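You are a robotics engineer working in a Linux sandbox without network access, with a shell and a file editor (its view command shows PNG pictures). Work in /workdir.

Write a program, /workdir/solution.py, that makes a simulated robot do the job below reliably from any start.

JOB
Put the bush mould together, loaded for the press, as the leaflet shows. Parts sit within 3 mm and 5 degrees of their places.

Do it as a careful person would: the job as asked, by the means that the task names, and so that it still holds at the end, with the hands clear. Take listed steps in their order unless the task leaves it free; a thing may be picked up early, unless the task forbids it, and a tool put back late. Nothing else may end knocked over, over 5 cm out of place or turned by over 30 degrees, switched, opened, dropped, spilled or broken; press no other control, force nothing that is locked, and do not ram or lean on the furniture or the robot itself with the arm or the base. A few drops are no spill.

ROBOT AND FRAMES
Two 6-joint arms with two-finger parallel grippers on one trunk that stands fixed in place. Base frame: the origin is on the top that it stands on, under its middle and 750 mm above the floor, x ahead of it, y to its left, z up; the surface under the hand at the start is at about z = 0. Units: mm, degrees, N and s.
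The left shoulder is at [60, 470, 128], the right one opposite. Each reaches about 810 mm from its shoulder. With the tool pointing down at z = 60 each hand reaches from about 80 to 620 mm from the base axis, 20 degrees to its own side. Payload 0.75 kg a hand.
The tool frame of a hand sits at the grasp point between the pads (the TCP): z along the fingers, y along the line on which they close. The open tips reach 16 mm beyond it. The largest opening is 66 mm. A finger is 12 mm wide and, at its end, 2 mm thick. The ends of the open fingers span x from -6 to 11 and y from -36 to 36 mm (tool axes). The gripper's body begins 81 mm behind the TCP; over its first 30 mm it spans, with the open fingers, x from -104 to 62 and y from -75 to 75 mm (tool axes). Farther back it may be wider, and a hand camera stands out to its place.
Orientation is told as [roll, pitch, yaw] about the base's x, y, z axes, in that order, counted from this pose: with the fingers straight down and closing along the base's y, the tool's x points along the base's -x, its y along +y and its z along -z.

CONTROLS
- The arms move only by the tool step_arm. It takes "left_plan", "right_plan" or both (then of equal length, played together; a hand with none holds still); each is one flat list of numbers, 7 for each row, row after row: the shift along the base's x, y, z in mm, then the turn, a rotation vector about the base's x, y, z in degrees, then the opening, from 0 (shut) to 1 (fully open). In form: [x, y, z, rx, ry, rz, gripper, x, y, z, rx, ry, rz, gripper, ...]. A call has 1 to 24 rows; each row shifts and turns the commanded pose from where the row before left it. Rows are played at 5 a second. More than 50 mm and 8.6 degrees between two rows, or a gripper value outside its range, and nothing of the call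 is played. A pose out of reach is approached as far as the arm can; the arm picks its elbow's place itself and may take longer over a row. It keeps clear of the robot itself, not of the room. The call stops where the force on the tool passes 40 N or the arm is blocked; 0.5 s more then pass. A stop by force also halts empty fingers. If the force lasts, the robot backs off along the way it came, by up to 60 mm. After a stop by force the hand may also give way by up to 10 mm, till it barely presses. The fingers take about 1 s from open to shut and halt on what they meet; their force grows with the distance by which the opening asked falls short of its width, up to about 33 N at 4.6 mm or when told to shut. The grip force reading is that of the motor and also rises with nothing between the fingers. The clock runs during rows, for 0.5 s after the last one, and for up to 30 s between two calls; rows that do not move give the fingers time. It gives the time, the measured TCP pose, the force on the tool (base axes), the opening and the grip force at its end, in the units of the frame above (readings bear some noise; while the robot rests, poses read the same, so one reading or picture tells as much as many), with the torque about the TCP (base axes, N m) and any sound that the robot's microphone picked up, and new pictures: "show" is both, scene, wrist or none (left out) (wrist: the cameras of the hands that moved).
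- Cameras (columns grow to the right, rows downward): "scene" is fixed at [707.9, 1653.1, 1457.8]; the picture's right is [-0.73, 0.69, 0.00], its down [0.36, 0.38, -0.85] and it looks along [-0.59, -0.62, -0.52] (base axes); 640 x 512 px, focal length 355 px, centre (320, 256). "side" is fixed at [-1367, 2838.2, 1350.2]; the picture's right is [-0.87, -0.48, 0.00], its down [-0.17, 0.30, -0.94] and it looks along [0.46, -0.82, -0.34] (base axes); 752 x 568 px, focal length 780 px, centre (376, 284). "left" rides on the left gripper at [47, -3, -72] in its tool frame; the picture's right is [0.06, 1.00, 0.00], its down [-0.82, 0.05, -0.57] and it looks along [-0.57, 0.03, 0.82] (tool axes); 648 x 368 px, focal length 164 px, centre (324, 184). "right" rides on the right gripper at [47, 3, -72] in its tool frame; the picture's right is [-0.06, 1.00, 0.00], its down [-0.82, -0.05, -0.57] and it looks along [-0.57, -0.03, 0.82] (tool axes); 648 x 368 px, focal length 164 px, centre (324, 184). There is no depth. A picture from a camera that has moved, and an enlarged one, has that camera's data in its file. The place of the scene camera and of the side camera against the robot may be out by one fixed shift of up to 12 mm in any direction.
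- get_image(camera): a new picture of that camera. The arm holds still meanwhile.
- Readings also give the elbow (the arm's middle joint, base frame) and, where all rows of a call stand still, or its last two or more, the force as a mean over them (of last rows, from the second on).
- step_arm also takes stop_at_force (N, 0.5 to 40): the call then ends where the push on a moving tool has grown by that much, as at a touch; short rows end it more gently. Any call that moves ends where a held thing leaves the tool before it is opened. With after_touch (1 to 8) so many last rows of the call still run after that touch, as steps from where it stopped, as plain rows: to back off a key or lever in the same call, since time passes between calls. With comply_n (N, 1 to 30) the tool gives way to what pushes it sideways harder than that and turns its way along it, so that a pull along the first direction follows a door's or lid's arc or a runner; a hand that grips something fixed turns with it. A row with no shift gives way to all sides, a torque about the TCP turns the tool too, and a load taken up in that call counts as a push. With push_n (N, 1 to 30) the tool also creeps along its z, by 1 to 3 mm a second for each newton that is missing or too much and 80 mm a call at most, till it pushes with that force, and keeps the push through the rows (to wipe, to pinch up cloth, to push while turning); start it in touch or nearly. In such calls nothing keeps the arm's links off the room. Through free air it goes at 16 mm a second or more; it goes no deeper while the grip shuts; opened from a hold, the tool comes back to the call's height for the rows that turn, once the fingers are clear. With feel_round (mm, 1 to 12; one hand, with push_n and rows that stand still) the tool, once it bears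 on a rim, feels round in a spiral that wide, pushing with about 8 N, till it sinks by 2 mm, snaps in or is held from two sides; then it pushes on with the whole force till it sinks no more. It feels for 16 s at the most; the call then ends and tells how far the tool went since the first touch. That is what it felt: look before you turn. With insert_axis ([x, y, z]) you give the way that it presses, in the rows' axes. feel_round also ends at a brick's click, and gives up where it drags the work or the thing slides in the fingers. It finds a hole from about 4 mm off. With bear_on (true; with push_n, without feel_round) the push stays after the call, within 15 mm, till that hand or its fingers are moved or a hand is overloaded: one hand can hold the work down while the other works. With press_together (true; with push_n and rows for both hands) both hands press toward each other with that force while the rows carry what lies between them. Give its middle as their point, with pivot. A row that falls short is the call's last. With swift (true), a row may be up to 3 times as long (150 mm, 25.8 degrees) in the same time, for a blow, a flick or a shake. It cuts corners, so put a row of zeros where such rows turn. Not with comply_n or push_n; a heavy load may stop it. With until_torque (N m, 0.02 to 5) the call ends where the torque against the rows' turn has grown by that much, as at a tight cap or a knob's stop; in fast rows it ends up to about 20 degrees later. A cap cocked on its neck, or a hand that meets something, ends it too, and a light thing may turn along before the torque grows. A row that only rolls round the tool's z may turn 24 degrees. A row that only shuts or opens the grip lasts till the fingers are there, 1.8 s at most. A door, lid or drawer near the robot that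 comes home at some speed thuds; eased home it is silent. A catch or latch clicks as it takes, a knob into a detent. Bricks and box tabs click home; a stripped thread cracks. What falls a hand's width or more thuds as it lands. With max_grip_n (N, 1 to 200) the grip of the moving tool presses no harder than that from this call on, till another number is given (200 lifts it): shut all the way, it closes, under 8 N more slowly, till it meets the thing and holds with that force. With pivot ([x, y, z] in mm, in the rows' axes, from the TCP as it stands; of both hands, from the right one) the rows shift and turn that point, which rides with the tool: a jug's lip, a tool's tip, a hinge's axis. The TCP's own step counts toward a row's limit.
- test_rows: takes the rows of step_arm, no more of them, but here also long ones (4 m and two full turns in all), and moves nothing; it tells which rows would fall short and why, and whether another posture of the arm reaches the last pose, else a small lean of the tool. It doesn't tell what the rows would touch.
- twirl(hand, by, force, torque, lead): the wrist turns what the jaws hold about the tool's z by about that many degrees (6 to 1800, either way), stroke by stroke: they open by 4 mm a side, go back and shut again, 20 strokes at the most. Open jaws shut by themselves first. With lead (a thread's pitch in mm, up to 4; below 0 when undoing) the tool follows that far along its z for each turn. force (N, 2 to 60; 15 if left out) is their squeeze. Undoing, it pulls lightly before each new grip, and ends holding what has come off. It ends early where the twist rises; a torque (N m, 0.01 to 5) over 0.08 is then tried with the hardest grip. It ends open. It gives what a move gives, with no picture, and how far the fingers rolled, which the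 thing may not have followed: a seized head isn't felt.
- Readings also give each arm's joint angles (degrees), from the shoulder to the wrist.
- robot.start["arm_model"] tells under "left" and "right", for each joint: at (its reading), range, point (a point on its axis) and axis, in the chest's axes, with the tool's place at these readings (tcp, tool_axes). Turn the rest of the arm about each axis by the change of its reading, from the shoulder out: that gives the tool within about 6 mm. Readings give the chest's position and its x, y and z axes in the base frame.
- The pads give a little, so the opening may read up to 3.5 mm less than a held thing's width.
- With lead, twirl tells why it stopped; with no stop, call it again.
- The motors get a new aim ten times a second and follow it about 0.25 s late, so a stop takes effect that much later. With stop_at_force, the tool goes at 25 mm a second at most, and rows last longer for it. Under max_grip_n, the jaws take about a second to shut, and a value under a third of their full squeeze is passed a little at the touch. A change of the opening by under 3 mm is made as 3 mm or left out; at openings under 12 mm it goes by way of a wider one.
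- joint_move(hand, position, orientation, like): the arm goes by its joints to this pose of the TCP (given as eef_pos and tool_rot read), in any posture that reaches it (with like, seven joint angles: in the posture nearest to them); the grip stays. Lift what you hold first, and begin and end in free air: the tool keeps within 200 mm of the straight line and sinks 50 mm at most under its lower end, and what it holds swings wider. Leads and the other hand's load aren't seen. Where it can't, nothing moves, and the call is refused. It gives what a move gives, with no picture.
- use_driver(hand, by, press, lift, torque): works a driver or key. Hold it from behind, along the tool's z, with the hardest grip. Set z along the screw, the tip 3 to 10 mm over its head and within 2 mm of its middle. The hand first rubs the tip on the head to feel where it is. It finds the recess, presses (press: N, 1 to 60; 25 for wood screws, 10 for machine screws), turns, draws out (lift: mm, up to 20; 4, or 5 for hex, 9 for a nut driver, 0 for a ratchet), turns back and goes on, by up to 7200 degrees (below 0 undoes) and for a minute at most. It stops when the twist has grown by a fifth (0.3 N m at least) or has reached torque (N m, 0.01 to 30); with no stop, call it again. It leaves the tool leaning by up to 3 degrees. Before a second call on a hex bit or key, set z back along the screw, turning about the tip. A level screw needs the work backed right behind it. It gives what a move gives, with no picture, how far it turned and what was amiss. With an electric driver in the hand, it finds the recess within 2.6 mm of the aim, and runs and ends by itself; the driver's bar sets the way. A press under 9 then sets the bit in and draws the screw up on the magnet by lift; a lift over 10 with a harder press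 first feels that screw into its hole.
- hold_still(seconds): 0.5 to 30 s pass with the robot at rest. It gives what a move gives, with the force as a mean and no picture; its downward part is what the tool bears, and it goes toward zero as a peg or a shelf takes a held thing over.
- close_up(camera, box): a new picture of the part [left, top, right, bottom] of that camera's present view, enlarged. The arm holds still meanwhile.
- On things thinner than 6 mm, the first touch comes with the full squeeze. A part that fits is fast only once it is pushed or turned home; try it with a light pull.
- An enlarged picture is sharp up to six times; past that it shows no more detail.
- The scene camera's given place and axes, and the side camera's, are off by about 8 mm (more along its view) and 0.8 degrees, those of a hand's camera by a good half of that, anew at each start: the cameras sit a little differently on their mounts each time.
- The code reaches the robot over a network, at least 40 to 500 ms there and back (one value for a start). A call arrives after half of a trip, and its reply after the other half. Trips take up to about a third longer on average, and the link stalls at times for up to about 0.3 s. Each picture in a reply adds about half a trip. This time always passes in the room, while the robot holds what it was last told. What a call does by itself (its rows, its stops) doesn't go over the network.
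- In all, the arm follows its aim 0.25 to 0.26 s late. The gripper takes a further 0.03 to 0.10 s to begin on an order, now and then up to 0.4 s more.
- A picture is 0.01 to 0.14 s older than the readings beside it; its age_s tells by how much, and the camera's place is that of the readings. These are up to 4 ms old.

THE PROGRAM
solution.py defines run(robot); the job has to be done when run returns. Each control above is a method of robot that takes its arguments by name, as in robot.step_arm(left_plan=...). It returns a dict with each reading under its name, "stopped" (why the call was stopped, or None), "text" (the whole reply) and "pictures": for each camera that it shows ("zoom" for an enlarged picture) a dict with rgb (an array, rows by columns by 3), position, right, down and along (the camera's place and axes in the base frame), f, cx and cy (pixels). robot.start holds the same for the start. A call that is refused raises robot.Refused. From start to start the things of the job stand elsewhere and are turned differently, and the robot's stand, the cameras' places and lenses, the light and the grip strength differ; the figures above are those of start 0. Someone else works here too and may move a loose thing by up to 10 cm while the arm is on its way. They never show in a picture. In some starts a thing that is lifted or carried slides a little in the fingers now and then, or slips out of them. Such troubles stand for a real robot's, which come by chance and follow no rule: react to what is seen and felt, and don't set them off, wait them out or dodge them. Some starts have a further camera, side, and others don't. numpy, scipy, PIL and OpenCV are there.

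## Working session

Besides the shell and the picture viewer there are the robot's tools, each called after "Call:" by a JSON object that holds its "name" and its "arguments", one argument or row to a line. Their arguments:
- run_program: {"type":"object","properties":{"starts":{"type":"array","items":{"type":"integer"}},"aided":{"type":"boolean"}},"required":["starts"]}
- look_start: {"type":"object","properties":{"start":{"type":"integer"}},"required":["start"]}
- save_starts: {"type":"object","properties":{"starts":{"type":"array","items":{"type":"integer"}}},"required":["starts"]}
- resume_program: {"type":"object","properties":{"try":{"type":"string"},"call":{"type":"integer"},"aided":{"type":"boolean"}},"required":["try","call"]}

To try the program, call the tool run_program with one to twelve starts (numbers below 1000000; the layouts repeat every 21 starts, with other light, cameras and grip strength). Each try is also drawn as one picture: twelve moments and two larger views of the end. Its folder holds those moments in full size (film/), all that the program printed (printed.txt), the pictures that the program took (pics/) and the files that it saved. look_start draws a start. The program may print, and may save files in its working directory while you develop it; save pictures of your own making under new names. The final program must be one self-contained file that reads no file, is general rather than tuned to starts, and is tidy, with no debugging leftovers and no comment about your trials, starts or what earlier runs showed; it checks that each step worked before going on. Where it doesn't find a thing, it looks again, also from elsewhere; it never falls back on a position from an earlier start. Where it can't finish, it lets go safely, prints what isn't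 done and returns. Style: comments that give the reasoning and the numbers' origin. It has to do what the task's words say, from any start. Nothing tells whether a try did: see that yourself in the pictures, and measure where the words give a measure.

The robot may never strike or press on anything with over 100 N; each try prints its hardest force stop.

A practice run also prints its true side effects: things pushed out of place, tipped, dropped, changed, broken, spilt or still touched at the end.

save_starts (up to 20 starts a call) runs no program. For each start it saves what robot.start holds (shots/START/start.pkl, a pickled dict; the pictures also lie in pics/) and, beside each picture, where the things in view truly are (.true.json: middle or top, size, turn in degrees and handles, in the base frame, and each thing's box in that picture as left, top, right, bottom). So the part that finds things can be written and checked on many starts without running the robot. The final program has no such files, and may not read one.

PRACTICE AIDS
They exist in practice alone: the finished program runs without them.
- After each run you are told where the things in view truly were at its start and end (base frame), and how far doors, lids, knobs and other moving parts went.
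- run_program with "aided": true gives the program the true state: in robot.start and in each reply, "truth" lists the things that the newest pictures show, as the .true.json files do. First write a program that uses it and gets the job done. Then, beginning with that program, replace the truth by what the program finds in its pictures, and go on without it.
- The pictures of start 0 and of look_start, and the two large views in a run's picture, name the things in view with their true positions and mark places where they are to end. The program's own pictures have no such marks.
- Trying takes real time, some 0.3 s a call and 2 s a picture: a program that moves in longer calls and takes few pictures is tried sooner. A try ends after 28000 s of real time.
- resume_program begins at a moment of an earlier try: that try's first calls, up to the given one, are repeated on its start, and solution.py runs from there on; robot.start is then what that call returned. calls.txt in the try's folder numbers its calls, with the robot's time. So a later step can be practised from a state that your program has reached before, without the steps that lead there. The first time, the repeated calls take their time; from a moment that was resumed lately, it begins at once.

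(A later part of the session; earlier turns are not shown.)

```bash
cd /workdir; mkdir -p tools; cat > tools/mont.py <<'EOF'
import sys
from PIL import Image, ImageDraw
# usage: mont.py out cols [rot] files...
out=sys.argv[1]; cols=int(sys.argv[2]); fs=sys.argv[3:]
rot=False; sc=1.0
while fs[0].startswith('-'):
    if fs[0]=='-r': rot=True
    elif fs[0].startswith('-s'): sc=float(fs[0][2:])
    fs=fs[1:]
ims=[Image.open(f).convert('RGB') for f in fs]
if rot: ims=[i.rotate(180) for i in ims]
if sc!=1: ims=[i.resize((int(i.width*sc),int(i.height*sc)),Image.LANCZOS) for i in ims]
w=max(i.width for i in ims);h=max(i.height for i in ims)
rows=(len(ims)+cols-1)//cols
W=Image.new('RGB',(w*cols,h*rows))
for k,(i,f) in enumerate(zip(ims,fs)):
    W.paste(i,((k%cols)*w,(k//cols)*h))
    ImageDraw.Draw(W).text(((k%cols)*w+3,(k//cols)*h+3),'/'.join(f.split('/')[-3:]),fill=(255,0,255))
W.save(out)
EOF
ls runs/003_start0/pics/*.png; python3 tools/mont.py /tmp/v.png 2 -r runs/003_start0/pics/00[2-9]*.png
```

```text
runs/003_start0/pics/000_left.png
runs/003_start0/pics/000_right.png
runs/003_start0/pics/000_scene.png
runs/003_start0/pics/000_side.png
runs/003_start0/pics/002_left.png
runs/003_start0/pics/003_zoom.png
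runs/003_start0/pics/004_zoom.png
runs/003_start0/pics/006_zoom.png
runs/003_start0/pics/007_zoom.png
runs/003_start0/pics/008_zoom.png
runs/003_start0/pics/009_left.png
runs/003_start0/pics/010_zoom.png
```

View /tmp/v.png

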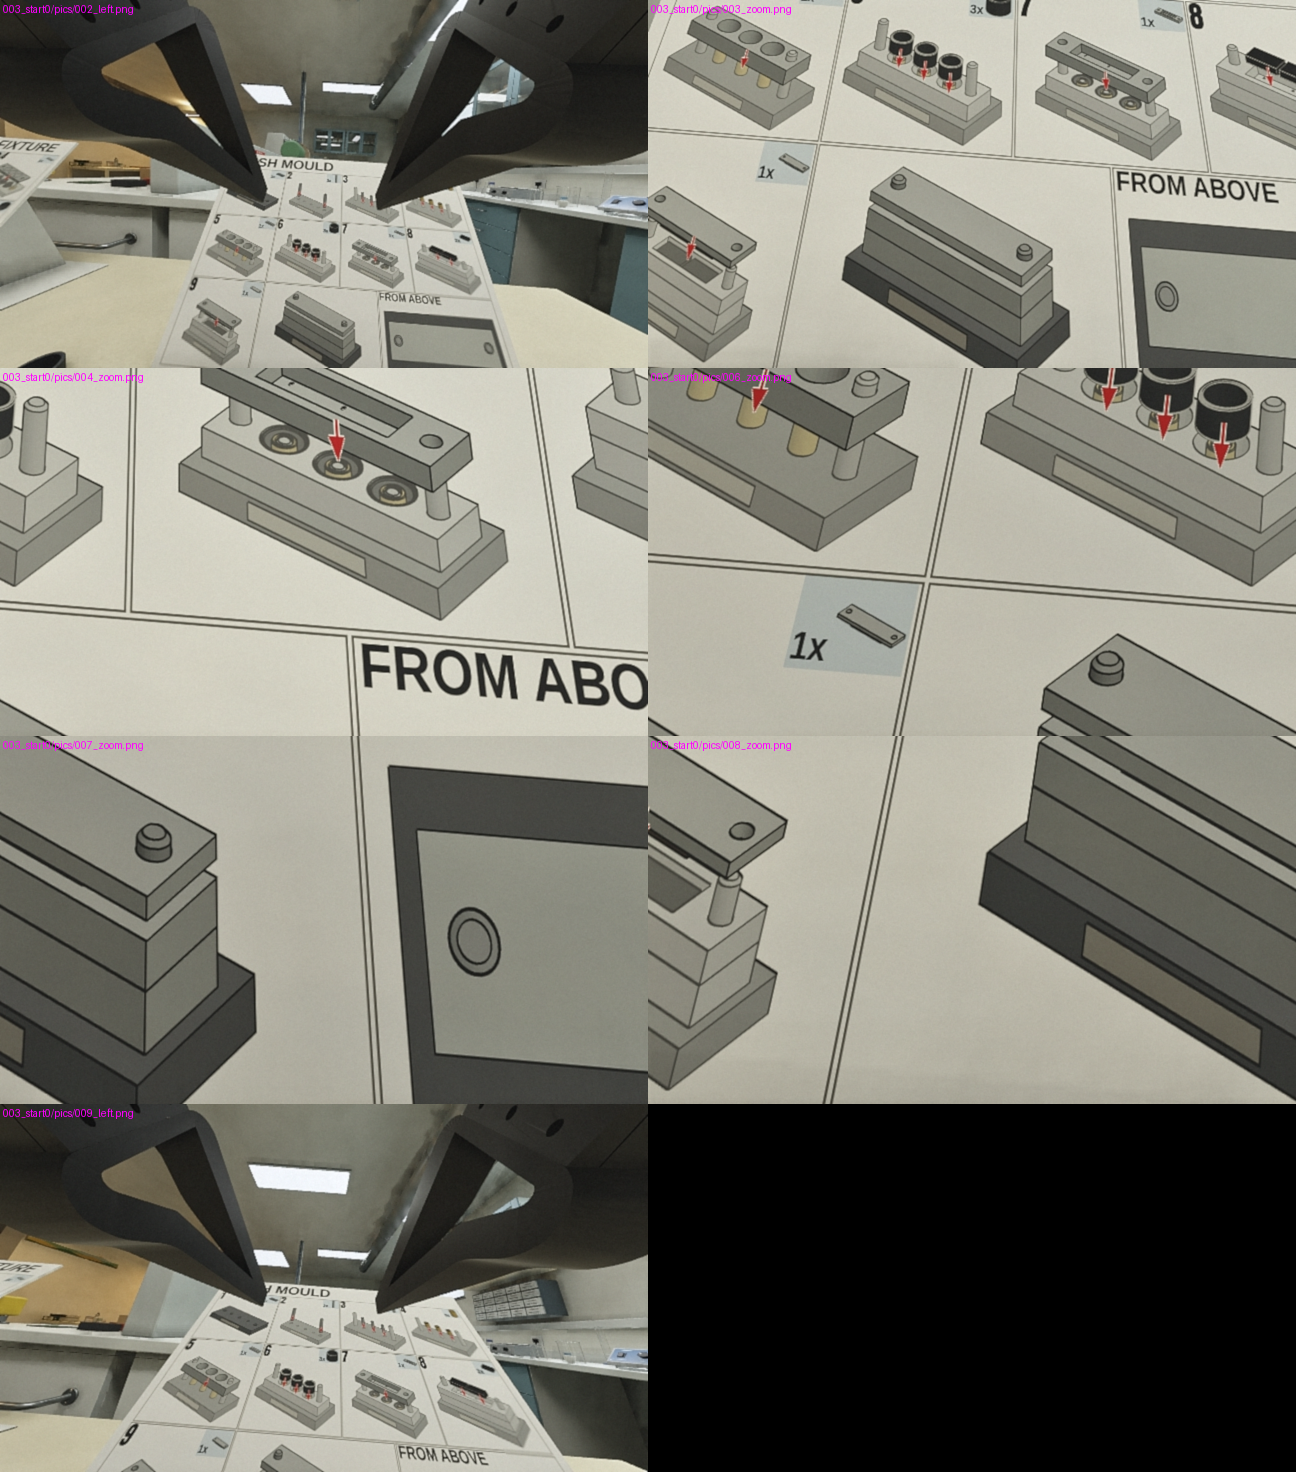

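```bash
cd /workdir; python3 tools/mont.py /tmp/v.png 3 -r shots/{1,2,3,4,5,6,7,8,9,10,11,12}/pics/000_left.png; python3 - <<'EOF'
import json,glob,collections
for s in range(20):
    d=json.load(open(f'/workdir/shots/{s}/pics/000_left.true.json'))
    c=collections.Counter((t['name'],tuple(t['size']),t['tilt']) for t in d['things'])
    print(s,[(k[0],n) for k,n in sorted(c.items())])
allk=collections.Counter()
for s in range(20):
    d=json.load(open(f'/workdir/shots/{s}/pics/000_left.true.json'))
    for t in d['things']: allk[(t['name'],tuple(t['size']),t['tilt'],tuple(t['foot_top_z']))]+=1
print(allk)
EOF
```

```text
0 [('cavity plate', 1), ('core pin', 2), ('guide pin', 2), ('inner tube', 3), ('mould base', 1), ('outer shell', 3), ('plunger plate', 1), ('pot plate', 1), ('rubber charge', 2)]
1 [('cavity plate', 1), ('core pin', 3), ('guide pin', 2), ('inner tube', 3), ('mould base', 1), ('outer shell', 3), ('pot plate', 1), ('rubber charge', 2)]
2 [('cavity plate', 1), ('core pin', 3), ('guide pin', 2), ('inner tube', 3), ('mould base', 1), ('outer shell', 3), ('pot plate', 1), ('rubber charge', 2)]
3 [('cavity plate', 1), ('core pin', 3), ('guide pin', 2), ('inner tube', 3), ('mould base', 1), ('outer shell', 3), ('pot plate', 1), ('rubber charge', 2)]
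4 [('cavity plate', 1), ('core pin', 3), ('guide pin', 2), ('inner tube', 3), ('mould base', 1), ('outer shell', 3), ('pot plate', 1), ('rubber charge', 2)]
5 [('cavity plate', 1), ('core pin', 3), ('guide pin', 2), ('inner tube', 3), ('mould base', 1), ('outer shell', 3), ('pot plate', 1), ('rubber charge', 2)]
6 [('cavity plate', 1), ('core pin', 3), ('guide pin', 2), ('inner tube', 3), ('mould base', 1), ('outer shell', 3), ('pot plate', 1), ('rubber charge', 2)]
7 [('cavity plate', 1), ('core pin', 3), ('guide pin', 2), ('inner tube', 3), ('mould base', 1), ('outer shell', 3), ('pot plate', 1), ('rubber charge', 2)]
8 [('cavity plate', 1), ('core pin', 3), ('guide pin', 2), ('inner tube', 3), ('mould base', 1), ('outer shell', 3), ('pot plate', 1), ('rubber charge', 2)]
9 [('cavity plate', 1), ('core pin', 3), ('guide pin', 2), ('inner tube', 3), ('mould base', 1), ('outer shell', 3), ('pot plate', 1), ('rubber charge', 2)]
10 [('cavity plate', 1), ('core pin', 3), ('guide pin', 2), ('inner tube', 3), ('mould base', 1), ('outer shell', 3), ('pot plate', 1), ('rubber charge', 2)]
11 [('cavity plate', 1), ('core pin', 3), ('guide pin', 2), ('inner tube', 3), ('mould base', 1), ('outer shell', 3), ('pot plate', 1), ('rubber charge', 2)]
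12 [('cavity plate', 1), ('core pin', 1), ('guide pin', 2), ('inner tube', 1), ('leaflet', 1), ('mould base', 1), ('outer shell', 3), ('pin block', 1), ('plunger plate', 1), ('pot plate', 1), ('rubber charge', 2), ('set button', 1)]
13 [('cavity plate', 1), ('core pin', 1), ('guide pin', 2), ('inner tube', 2), ('leaflet', 1), ('mould base', 1), ('outer shell', 3), ('pin block', 1), ('plunger plate', 1), ('pot plate', 1), ('rubber charge', 2)]
14 [('cavity plate', 1), ('core pin', 3), ('guide pin', 2), ('inner tube', 3), ('mould base', 1), ('outer shell', 3), ('pot plate', 1), ('rubber charge', 2)]
15 [('cavity plate', 1), ('core pin', 3), ('guide pin', 2), ('inner tube', 3), ('mould base', 1), ('outer shell', 3), ('pot plate', 1), ('rubber charge', 2)]
16 [('cavity plate', 1), ('core pin', 3), ('guide pin', 2), ('inner tube', 3), ('mould base', 1), ('outer shell', 3), ('pot plate', 1), ('rubber charge', 2)]
17 [('cavity plate', 1), ('core pin', 2), ('guide pin', 2), ('inner tube', 3), ('mould base', 1), ('outer shell', 3), ('plunger plate', 1), ('pot plate', 1), ('rubber charge', 2)]
18 [('cavity plate', 1), ('core pin', 3), ('guide pin', 2), ('inner tube', 3), ('mould base', 1), ('outer shell', 3), ('pot plate', 1), ('rubber charge', 2)]
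19 [('cavity plate', 1), ('core pin', 3), ('guide pin', 2), ('inner tube', 3), ('mould base', 1), ('outer shell', 3), ('pot plate', 1), ('rubber charge', 2)]
Counter({('outer shell', (36.0, 36.0, 24.0), 0, (0.0, 24.0)): 60, ('inner tube', (19.0, 19.0, 24.0), 0, (0.0, 24.0)): 57, ('core pin', (12.0, 12.0, 40.0), 0, (0.0, 41.0)): 54, ('guide pin', (16.0, 16.0, 87.0), 0, (6.0, 93.0)): 40, ('rubber charge', (52.0, 29.0, 12.0), 0, (0.0, 12.0)): 40, ('mould base', (220.0, 90.0, 24.0), 0, (0.0, 24.0)): 20, ('cavity plate', (204.0, 56.0, 24.0), 0, (0.0, 24.0)): 20, ('pot plate', (204.0, 56.0, 20.0), 0, (0.0, 20.0)): 20, ('plunger plate', (204.0, 56.0, 22.0), 0, (0.0, 22.0)): 4, ('pin block', (250.0, 48.0, 20.0), 0, (0.0, 20.0)): 2, ('leaflet', (420.0, 193.0, 265.0), 0, (0.0, 265.0)): 2, ('set button', (29.0, 29.0, 12.0), 0, (0.0, 13.0)): 1})
```

View /tmp/v.png

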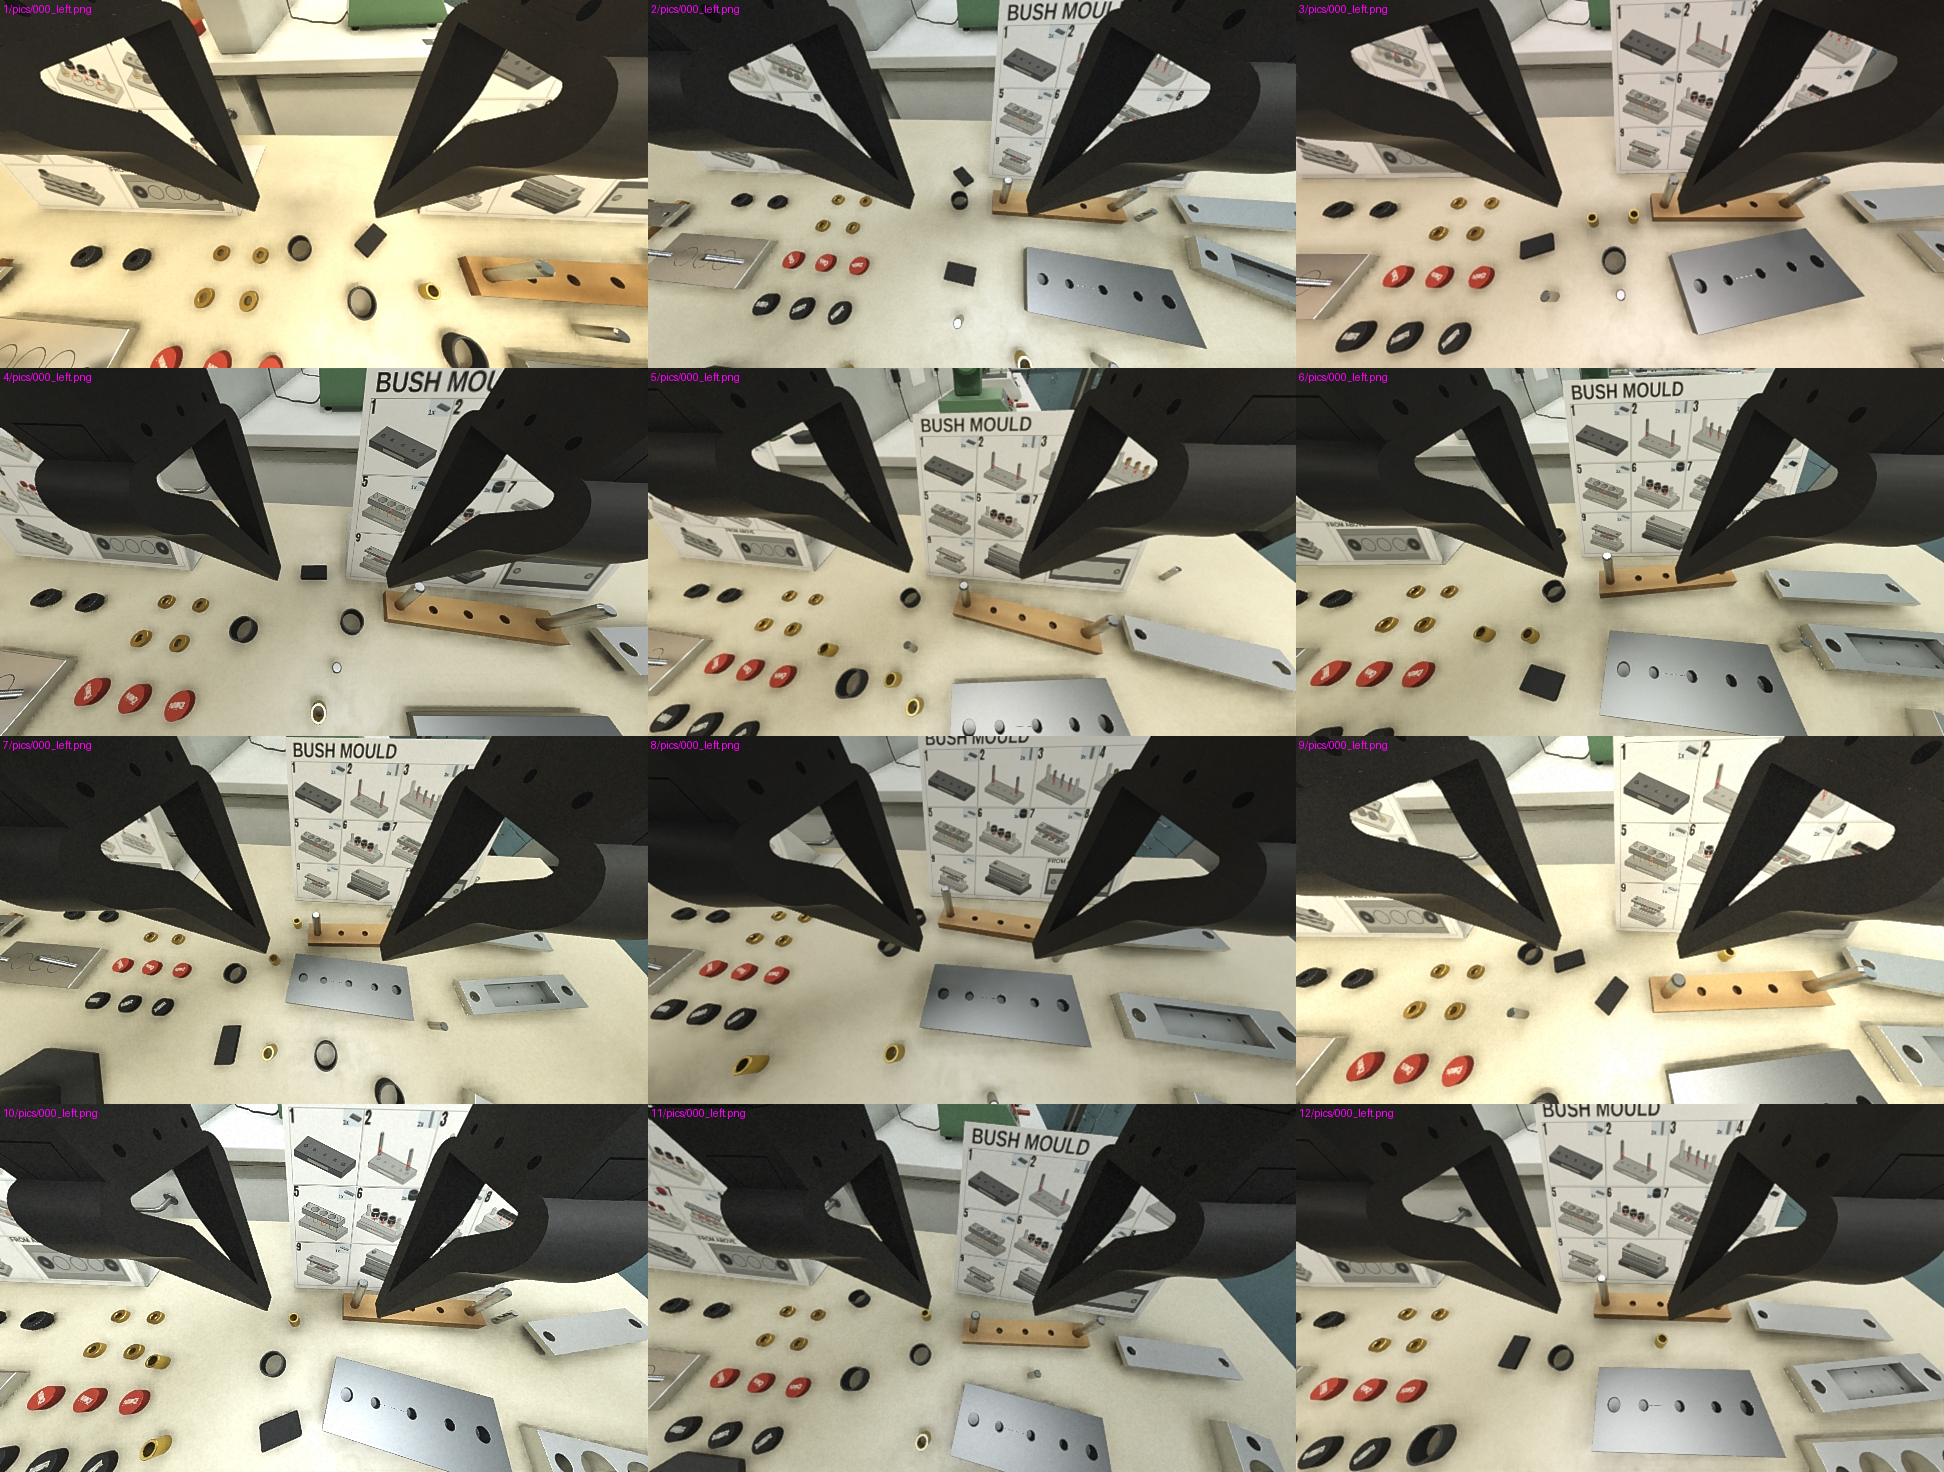

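```bash
cd /workdir; python3 -c "import matplotlib; print(matplotlib.__version__)"; python3 -c "import cv2,scipy,numpy; print(cv2.__version__,scipy.__version__,numpy.__version__)"; pip list 2>/dev/null | head -40; cat > tools/lay.py <<'EOF'
import json,glob,pickle,numpy as np,cv2
col={'mould base':(90,90,90),'guide pin':(255,0,0),'core pin':(255,0,255),'inner tube':(0,180,220),'outer shell':(0,0,0),'cavity plate':(0,160,0),'pot plate':(200,120,0),'plunger plate':(0,0,255),'rubber charge':(60,60,120)}
tiles=[]
for s in range(20):
    th={}
    for f in glob.glob(f'shots/{s}/pics/*.true.json'):
        for t in json.load(open(f))['things']: th[(t['name'],tuple(t['centre']))]=t
    im=np.full((340,480,3),255,np.uint8)
    P=lambda x,y:(int(240-y*0.42),int(310-x*0.42))
    for t in th.values():
        c=t['centre'];sz=t['size'];a=np.radians(t['yaw'])
        k=col.get(t['name'],(180,180,180))
        if sz[0]==sz[1]: cv2.circle(im,P(*c[:2]),max(2,int(sz[0]*.21)),k,-1)
        else:
            pts=[P(c[0]+i*sz[0]/2*np.cos(a)-j*sz[1]/2*np.sin(a),c[1]+i*sz[0]/2*np.sin(a)+j*sz[1]/2*np.cos(a)) for i,j in((1,1),(1,-1),(-1,-1),(-1,1))]
            cv2.polylines(im,[np.array(pts)],True,k,2)
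    d=pickle.load(open(f'shots/{s}/start.pkl','rb'))
    for h in('left','right'):
        p=d['arm_model'][h]['point'][0]
        cv2.circle(im,P(p[0],p[1]),20,(150,150,150),1)
        cv2.drawMarker(im,P(*d[h+'_eef_pos'][:2]),(0,0,0))
    cv2.drawMarker(im,P(0,0),(0,0,255))
    cv2.putText(im,str(s)+' n=%d'%len(th),(5,20),0,.6,(0,0,0),1); cv2.rectangle(im,(0,0),(479,339),(0,0,0))
    tiles.append(im)
    print(s,d['left_eef_pos'],d['left_tool_rot'],d['right_eef_pos'],d['right_tool_rot'],d['chest position'],d['arm_model']['left']['point'][0],[ (k,v['f']) for k,v in d['pictures'].items()], d['pictures']['scene']['position'])
cv2.imwrite('/tmp/v.png',np.vstack([np.hstack(tiles[i*4:i*4+4]) for i in range(5)]))
EOF
python3 tools/lay.py
```

```text
4.12.0 1.16.1 2.3.5
0 [338.8, 97.8, 250.2] [0.7, 0.5, -0.3] [297.6, -190.9, 268.1] [-0.5, 0.4, 0.2] [0.2, -0.1, 127.9] [60.0, 470.0, -48.0] [('scene', 355.3), ('right', 163.5), ('left', 163.5), ('side', 780.3)] [ 707.9 1653.1 1457.8]
1 [423.0, 296.2, 216.7] [0.4, 0.8, -0.1] [350.2, -47.5, 215.6] [-0.8, 0.5, 0.2] [0.1, 0.0, 128.0] [60.0, 470.0, -48.0] [('scene', 264.8), ('right', 163.5), ('left', 163.5), ('side', 396.4)] [-9.440e+01 -6.000e-01  6.223e+02]
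2 [322.9, 141.9, 250.3] [0.7, 0.5, -0.2] [322.5, -142.7, 240.0] [-0.8, 0.5, 0.2] [-0.0, -0.2, 128.1] [60.0, 470.0, -48.0] [('scene', 294.5), ('right', 163.5), ('left', 163.5), ('side', 464.0)] [-85.5   0.  629. ]
3 [319.8, 148.4, 216.7] [0.7, 0.6, -0.3] [337.3, -102.3, 216.6] [-0.5, 0.6, 0.4] [-0.0, 0.1, 128.1] [60.0, 470.0, -48.0] [('scene', 325.7), ('right', 163.5), ('left', 163.5), ('side', 471.5)] [-89.6 -14.9 627. ]
4 [353.0, 222.7, 217.4] [0.5, 0.6, -0.2] [342.2, -85.9, 215.7] [-0.8, 0.6, 0.2] [-0.1, -0.1, 127.9] [60.0, 470.0, -48.0] [('scene', 279.0), ('right', 163.5), ('left', 163.5), ('side', 399.0)] [-92.1  -5.9 624. ]
5 [335.6, 108.3, 259.9] [0.8, 0.6, -0.2] [318.5, -152.2, 237.3] [-0.7, 0.5, 0.2] [-0.2, 0.1, 128.0] [60.0, 470.0, -48.0] [('scene', 285.6), ('right', 163.5), ('left', 163.5), ('side', 403.1)] [-8.700e+01  6.000e-01  6.279e+02]
6 [342.9, 81.0, 215.7] [0.8, 0.5, -0.3] [302.1, -183.0, 266.3] [-0.5, 0.5, 0.3] [-0.1, -0.0, 128.0] [60.0, 470.0, -48.0] [('scene', 266.4), ('right', 163.5), ('left', 163.5), ('side', 456.6)] [-83.2  -7.5 631.4]
7 [281.7, 59.2, 266.2] [0.9, 0.5, -0.4] [345.8, -233.8, 260.1] [-0.5, 0.6, 0.2] [0.0, -0.1, 128.1] [60.0, 470.0, -48.0] [('scene', 256.8), ('right', 163.5), ('left', 163.5), ('side', 601.2)] [-80.1 -17.6 635.8]
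8 [288.2, 7.1, 215.4] [0.9, 0.4, -0.3] [344.2, -234.9, 217.4] [-0.3, 0.8, 0.2] [-0.1, 0.2, 128.0] [60.0, 470.0, -48.0] [('scene', 247.2), ('right', 163.5), ('left', 163.5)] [-93.3  -6.6 623.3]
9 [339.7, 92.4, 217.0] [0.7, 0.6, -0.3] [368.6, -268.2, 218.6] [-0.6, 0.5, 0.2] [-0.0, -0.0, 128.0] [60.0, 470.0, -48.0] [('scene', 293.4), ('right', 163.5), ('left', 163.5), ('side', 463.5)] [-88.4  -8.5 627.1]
10 [322.4, 142.4, 216.8] [0.6, 0.6, -0.3] [318.4, -151.9, 217.0] [-0.7, 0.5, 0.2] [-0.1, -0.2, 128.1] [60.0, 470.0, -48.0] [('scene', 316.0), ('right', 163.5), ('left', 163.5), ('side', 555.1)] [-90.   -2.5 625.5]
11 [327.9, 129.6, 259.6] [0.7, 0.5, -0.3] [309.1, -169.9, 243.2] [-0.7, 0.5, 0.2] [0.2, -0.2, 127.9] [60.0, 470.0, -48.0] [('scene', 275.5), ('right', 163.5), ('left', 163.5), ('side', 612.7)] [-85.4  -7.3 629.5]
12 [336.6, 102.8, 216.2] [0.8, 0.5, -0.4] [315.9, -157.0, 248.9] [-0.7, 0.5, 0.3] [-0.2, 0.2, 127.9] [60.0, 470.0, -48.0] [('scene', 380.1), ('right', 163.5), ('left', 163.5), ('side', 780.3)] [ 933.3 1567.8 1113.4]
13 [332.5, 117.3, 240.6] [0.7, 0.5, -0.3] [299.2, -187.9, 250.8] [-0.6, 0.5, 0.2] [0.0, -0.2, 128.1] [60.0, 470.0, -48.0] [('scene', 426.2), ('right', 163.5), ('left', 163.5), ('side', 780.3)] [ 948.1 2167.9 1524.3]
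14 [327.6, 131.3, 270.4] [0.7, 0.5, -0.3] [321.1, -144.3, 216.6] [-0.7, 0.7, 0.2] [-0.1, -0.1, 128.0] [60.0, 470.0, -48.0] [('scene', 290.5), ('right', 163.5), ('left', 163.5), ('side', 492.9)] [-74.4   4.1 640. ]
15 [345.5, 69.9, 215.7] [0.8, 0.5, -0.3] [375.9, -282.6, 266.2] [-0.3, 0.7, 0.1] [-0.1, -0.1, 128.0] [60.0, 470.0, -48.0] [('scene', 246.0), ('right', 163.5), ('left', 163.5), ('side', 410.9)] [-84.3 -14.8 631.4]
16 [369.9, 192.8, 217.3] [0.7, 0.7, -0.3] [322.1, -142.1, 218.2] [-0.6, 0.6, 0.3] [-0.1, -0.0, 128.0] [60.0, 470.0, -48.0] [('scene', 254.1), ('right', 163.5), ('left', 163.5), ('side', 439.5)] [-91.4   5.8 624.5]
17 [331.2, 119.9, 216.0] [0.8, 0.6, -0.3] [323.7, -139.9, 264.9] [-0.7, 0.5, 0.2] [0.1, -0.1, 128.0] [60.0, 470.0, -48.0] [('scene', 499.5), ('right', 163.5), ('left', 163.5), ('side', 780.3)] [1243.3 1495.2 1525.6]
18 [400.2, 291.9, 216.9] [0.5, 0.7, -0.2] [345.5, -69.7, 215.7] [-0.8, 0.6, 0.2] [0.1, 0.0, 127.9] [60.0, 470.0, -48.0] [('scene', 283.2), ('right', 163.5), ('left', 163.5), ('side', 616.8)] [-86.9  -7.1 628.1]
19 [325.0, 137.2, 237.8] [0.7, 0.5, -0.3] [320.6, -146.4, 216.6] [-0.7, 0.6, 0.2] [0.2, 0.0, 128.0] [60.0, 470.0, -48.0] [('scene', 266.6), ('right', 163.5), ('left', 163.5), ('side', 588.8)] [-84.6  -8.7 630.3]Traceback (most recent call last):
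  File "<string>", line 1, in <module>
    import matplotlib; print(matplotlib.__version__)
    ^^^^^^^^^^^^^^^^^
ModuleNotFoundError: No module named 'matplotlib'
```

View /tmp/v.png

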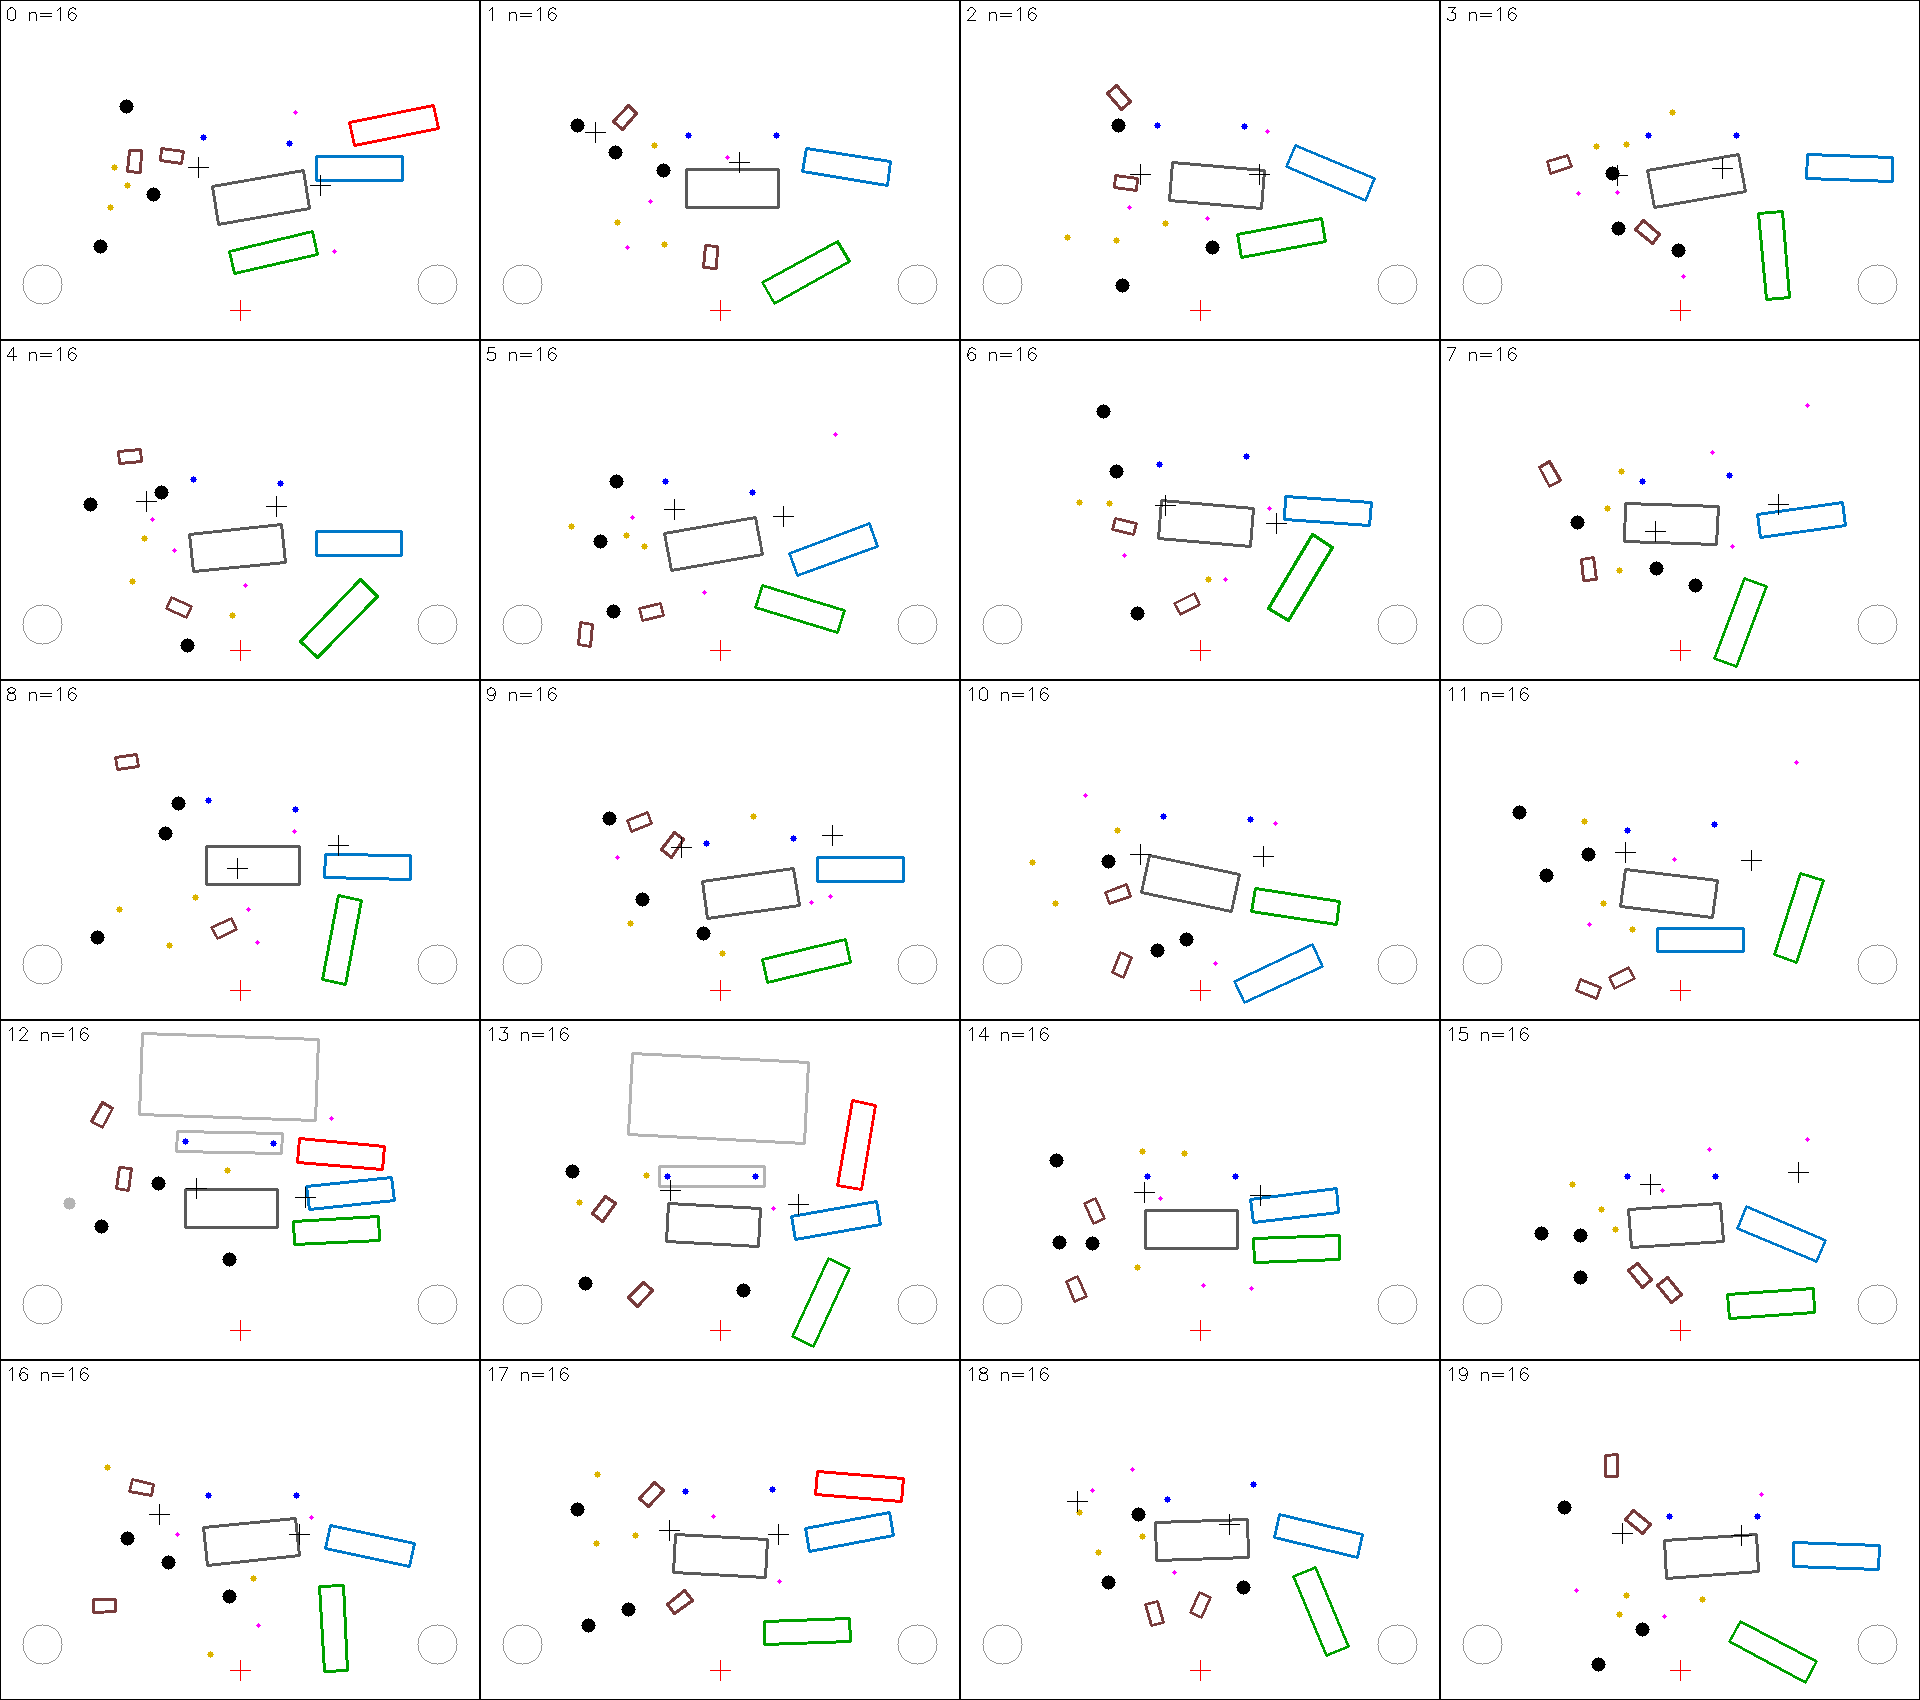

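```bash
cd /workdir; cat > solution.py <<'EOF'
import numpy as np
from PIL import Image
from scipy.spatial.transform import Rotation as Rot
R0=np.diag([-1.,1,-1])
def rmat(rpy): return Rot.from_euler('xyz',rpy,degrees=True).as_matrix()@R0
class H:
    def __init__(s,robot,name):
        s.r=robot; s.n=name; s.p=np.array(robot.start[name+"_eef_pos"]); s.R=rmat(robot.start[name+"_tool_rot"]); s.g=1
    def go(s,p,rpy,show=None):
        p=np.array(p,float); R=rmat(rpy)
        rv=Rot.from_matrix(R@s.R.T).as_rotvec(degrees=True)
        n=int(max(1,np.ceil(np.linalg.norm(p-s.p)/35),np.ceil(np.linalg.norm(rv)/7)))
        row=list((p-s.p)/n)+list(rv/n)+[s.g]
        while n>0:
            k=min(n,22); n-=k
            kw={s.n+"_plan":[float(v) for v in row*k+[0,0,0,0,0,0,s.g]*2]}
            if show and n==0: kw["show"]=show
            r=s.r.step_arm(**kw)
        s.p=p;s.R=R
        print(s.n,p,rpy,r[s.n+"_eef_pos"],r[s.n+"_tool_rot"],r["stopped"])
        return r
def zoom(robot,cam,pic,P,half,name):
    d=np.array(P)-pic["position"]
    u=pic["cx"]+pic["f"]*(d@pic["right"])/(d@pic["along"]); v=pic["cy"]+pic["f"]*(d@pic["down"])/(d@pic["along"])
    box=[max(0,u-half),max(0,v-half*368/648),min(648,u+half),min(368,v+half*368/648)]
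    r=robot.close_up(camera=cam,box=[int(b) for b in box])
    Image.fromarray(r["pictures"]["zoom"]["rgb"]).save(name)
def run(robot):
    L=H(robot,"left");Rh=H(robot,"right")
    Rh.go([300,-330,280],[0,0,0])
    r=L.go([400,-30,290],[0,-25,0],"wrist")
    p=r["pictures"]["left"]
    zoom(robot,"left",p,[545,60,70],55,"a0.png")
    zoom(robot,"left",p,[570,20,130],75,"a1.png")
    zoom(robot,"left",p,[600,20,200],90,"a2.png")
    r=L.go([290,-50,130],[0,0,10],"wrist")
    p=r["pictures"]["left"]
    zoom(robot,"left",p,[268,-50,24],130,"b0.png")
    zoom(robot,"left",p,[255,20,24],54,"b1.png")
    zoom(robot,"left",p,[268,-50,24],54,"b2.png")
    zoom(robot,"left",p,[410,88,50],54,"b3.png")
    r=L.go([300,90,130],[0,-30,0],"wrist")
    p=r["pictures"]["left"]
    zoom(robot,"left",p,[410,88,50],74,"b4.png")
    zoom(robot,"left",p,[410,88,90],54,"b5.png")
    r=L.go([280,235,80],[0,0,0],"wrist")
    p=r["pictures"]["left"]
    zoom(robot,"left",p,[276,205,12],54,"c0.png")
    zoom(robot,"left",p,[297,267,12],54,"c1.png")
    zoom(robot,"left",p,[354,251,12],54,"c2.png")
    r=Rh.go([160,-100,130],[0,0,10],"wrist")
    p=r["pictures"]["right"]
    zoom(robot,"right",p,[136,-80,24],130,"d0.png")
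    zoom(robot,"right",p,[150,-140,24],54,"d1.png")
    zoom(robot,"right",p,[139,-224,20],54,"d2.png")
    r=Rh.go([350,-290,130],[0,0,0],"wrist")
    p=r["pictures"]["right"]
    zoom(robot,"right",p,[337,-285,20],130,"e0.png")
    zoom(robot,"right",p,[337,-225,20],54,"e1.png")
    r=Rh.go([340,-380,80],[0,-30,10],"wrist")
    p=r["pictures"]["right"]
    zoom(robot,"right",p,[439,-367,11],130,"f0.png")
    r=robot.close_up(camera="side",box=[300,260,425,355])
    r=Rh.go([260,-420,50],[0,-60,10],"wrist")
    p=r["pictures"]["right"]
    zoom(robot,"right",p,[439,-367,11],130,"f1.png")
    zoom(robot,"right",p,[449,-437,11],54,"f2.png")
EOF
```

```text
(no output)
```

Call:
{"name": "run_program", "arguments": {
  "starts": [0],
  "aided": true
}}

```text
start 0: the program ran to its end; ended at 29 s after 30 calls; force stops 0; side effects: none; picture: runs/004_start0/film.png
truly, at the start (base frame, mm): mould base middle [268.0, -50.0, 12.0], turned -80.0 degrees; guide pin middle [410.0, 88.0, 50.0], turned -94.0 degrees; guide pin middle [396.0, -119.0, 50.0], turned -94.0 degrees; core pin middle [470.0, -133.0, 20.0], turned -92.0 degrees; inner tube middle [340.0, 299.0, 12.0], turned -71.0 degrees; outer shell middle [485.0, 271.0, 12.0], turned -179.0 degrees; inner tube middle [297.0, 267.0, 12.0], turned -11.0 degrees; outer shell middle [276.0, 205.0, 12.0], turned 104.0 degrees; core pin middle [139.0, -224.0, 20.0], turned 111.0 degrees; inner tube middle [245.0, 309.0, 12.0], turned 106.0 degrees; outer shell middle [151.0, 333.0, 12.0], turned 77.0 degrees; cavity plate middle [136.0, -80.0, 12.0], turned -77.0 degrees; pot plate middle [337.0, -285.0, 10.0], turned -90.0 degrees; rubber charge middle [354.0, 251.0, 6.0], turned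 177.0 degrees; rubber charge middle [366.0, 162.0, 6.0], turned -98.0 degrees; plunger plate middle [439.0, -367.0, 11.0], turned 101.0 degrees
truly, at the end (base frame, mm): mould base middle [268.0, -50.0, 12.0], turned -80.0 degrees; guide pin middle [410.0, 88.0, 50.0], turned -94.0 degrees; guide pin middle [396.0, -119.0, 50.0], turned -94.0 degrees; core pin middle [470.0, -133.0, 20.0], turned -92.0 degrees; inner tube middle [340.0, 299.0, 12.0], turned -71.0 degrees; outer shell middle [485.0, 271.0, 12.0], turned -179.0 degrees; inner tube middle [297.0, 267.0, 12.0], turned -11.0 degrees; outer shell middle [276.0, 205.0, 12.0], turned 104.0 degrees; inner tube middle [245.0, 309.0, 12.0], turned 106.0 degrees; outer shell middle [151.0, 333.0, 12.0], turned 77.0 degrees; cavity plate middle [136.0, -80.0, 12.0], turned -77.0 degrees; pot plate middle [337.0, -285.0, 10.0], turned -90.0 degrees; rubber charge middle [354.0, 251.0, 6.0], turned 177.0 degrees; rubber charge middle [366.0, 162.0, 6.0], turned -98.0 degrees; plunger plate middle [439.0, -367.0, 11.0], turned 101.0 degrees; set button middle [235.0, 357.0, 6.0], turned -40.0 degrees
right [ 300. -330.  280.] [0, 0, 0] [300.7, -324.8, 280.3] [0.2, 0.1, 0.0] None
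left [400. -30. 290.] [0, -25, 0] [363.7, 45.6, 268.7] [0.0, -10.1, -0.3] None
left [290. -50. 130.] [0, 0, 10] [254.1, 26.5, 109.7] [0.4, 14.4, 9.9] None
left [300.  90. 130.] [0, -30, 0] [263.1, 169.8, 104.9] [1.0, -15.0, -0.7] None
left [280. 235.  80.] [0, 0, 0] [244.0, 311.2, 62.6] [-0.2, 14.2, 0.1] None
right [ 160. -100.  130.] [0, 0, 10] [157.9, -104.9, 128.4] [-0.4, -0.2, 10.0] None
right [ 350. -290.  130.] [0, 0, 0] [346.4, -290.3, 131.0] [0.2, 0.3, 0.1] None
right [ 340. -380.   80.] [0, -30, 10] [336.9, -380.5, 80.7] [0.4, -29.4, 10.1] None
right [ 260. -420.   50.] [0, -60, 10] [282.7, -408.8, 63.7] [1.6, -51.0, 8.9] None
```

```bash
cd /workdir; python3 tools/mont.py /tmp/v.png 3 -r runs/004_start0/[a-f][0-9].png; cat runs/004_start0/calls.txt | head -5
```

```text
1 1.8 s step_arm
2 3.2 s step_arm
3 3.5 s close_up
4 3.9 s close_up
5 4.3 s close_up
```

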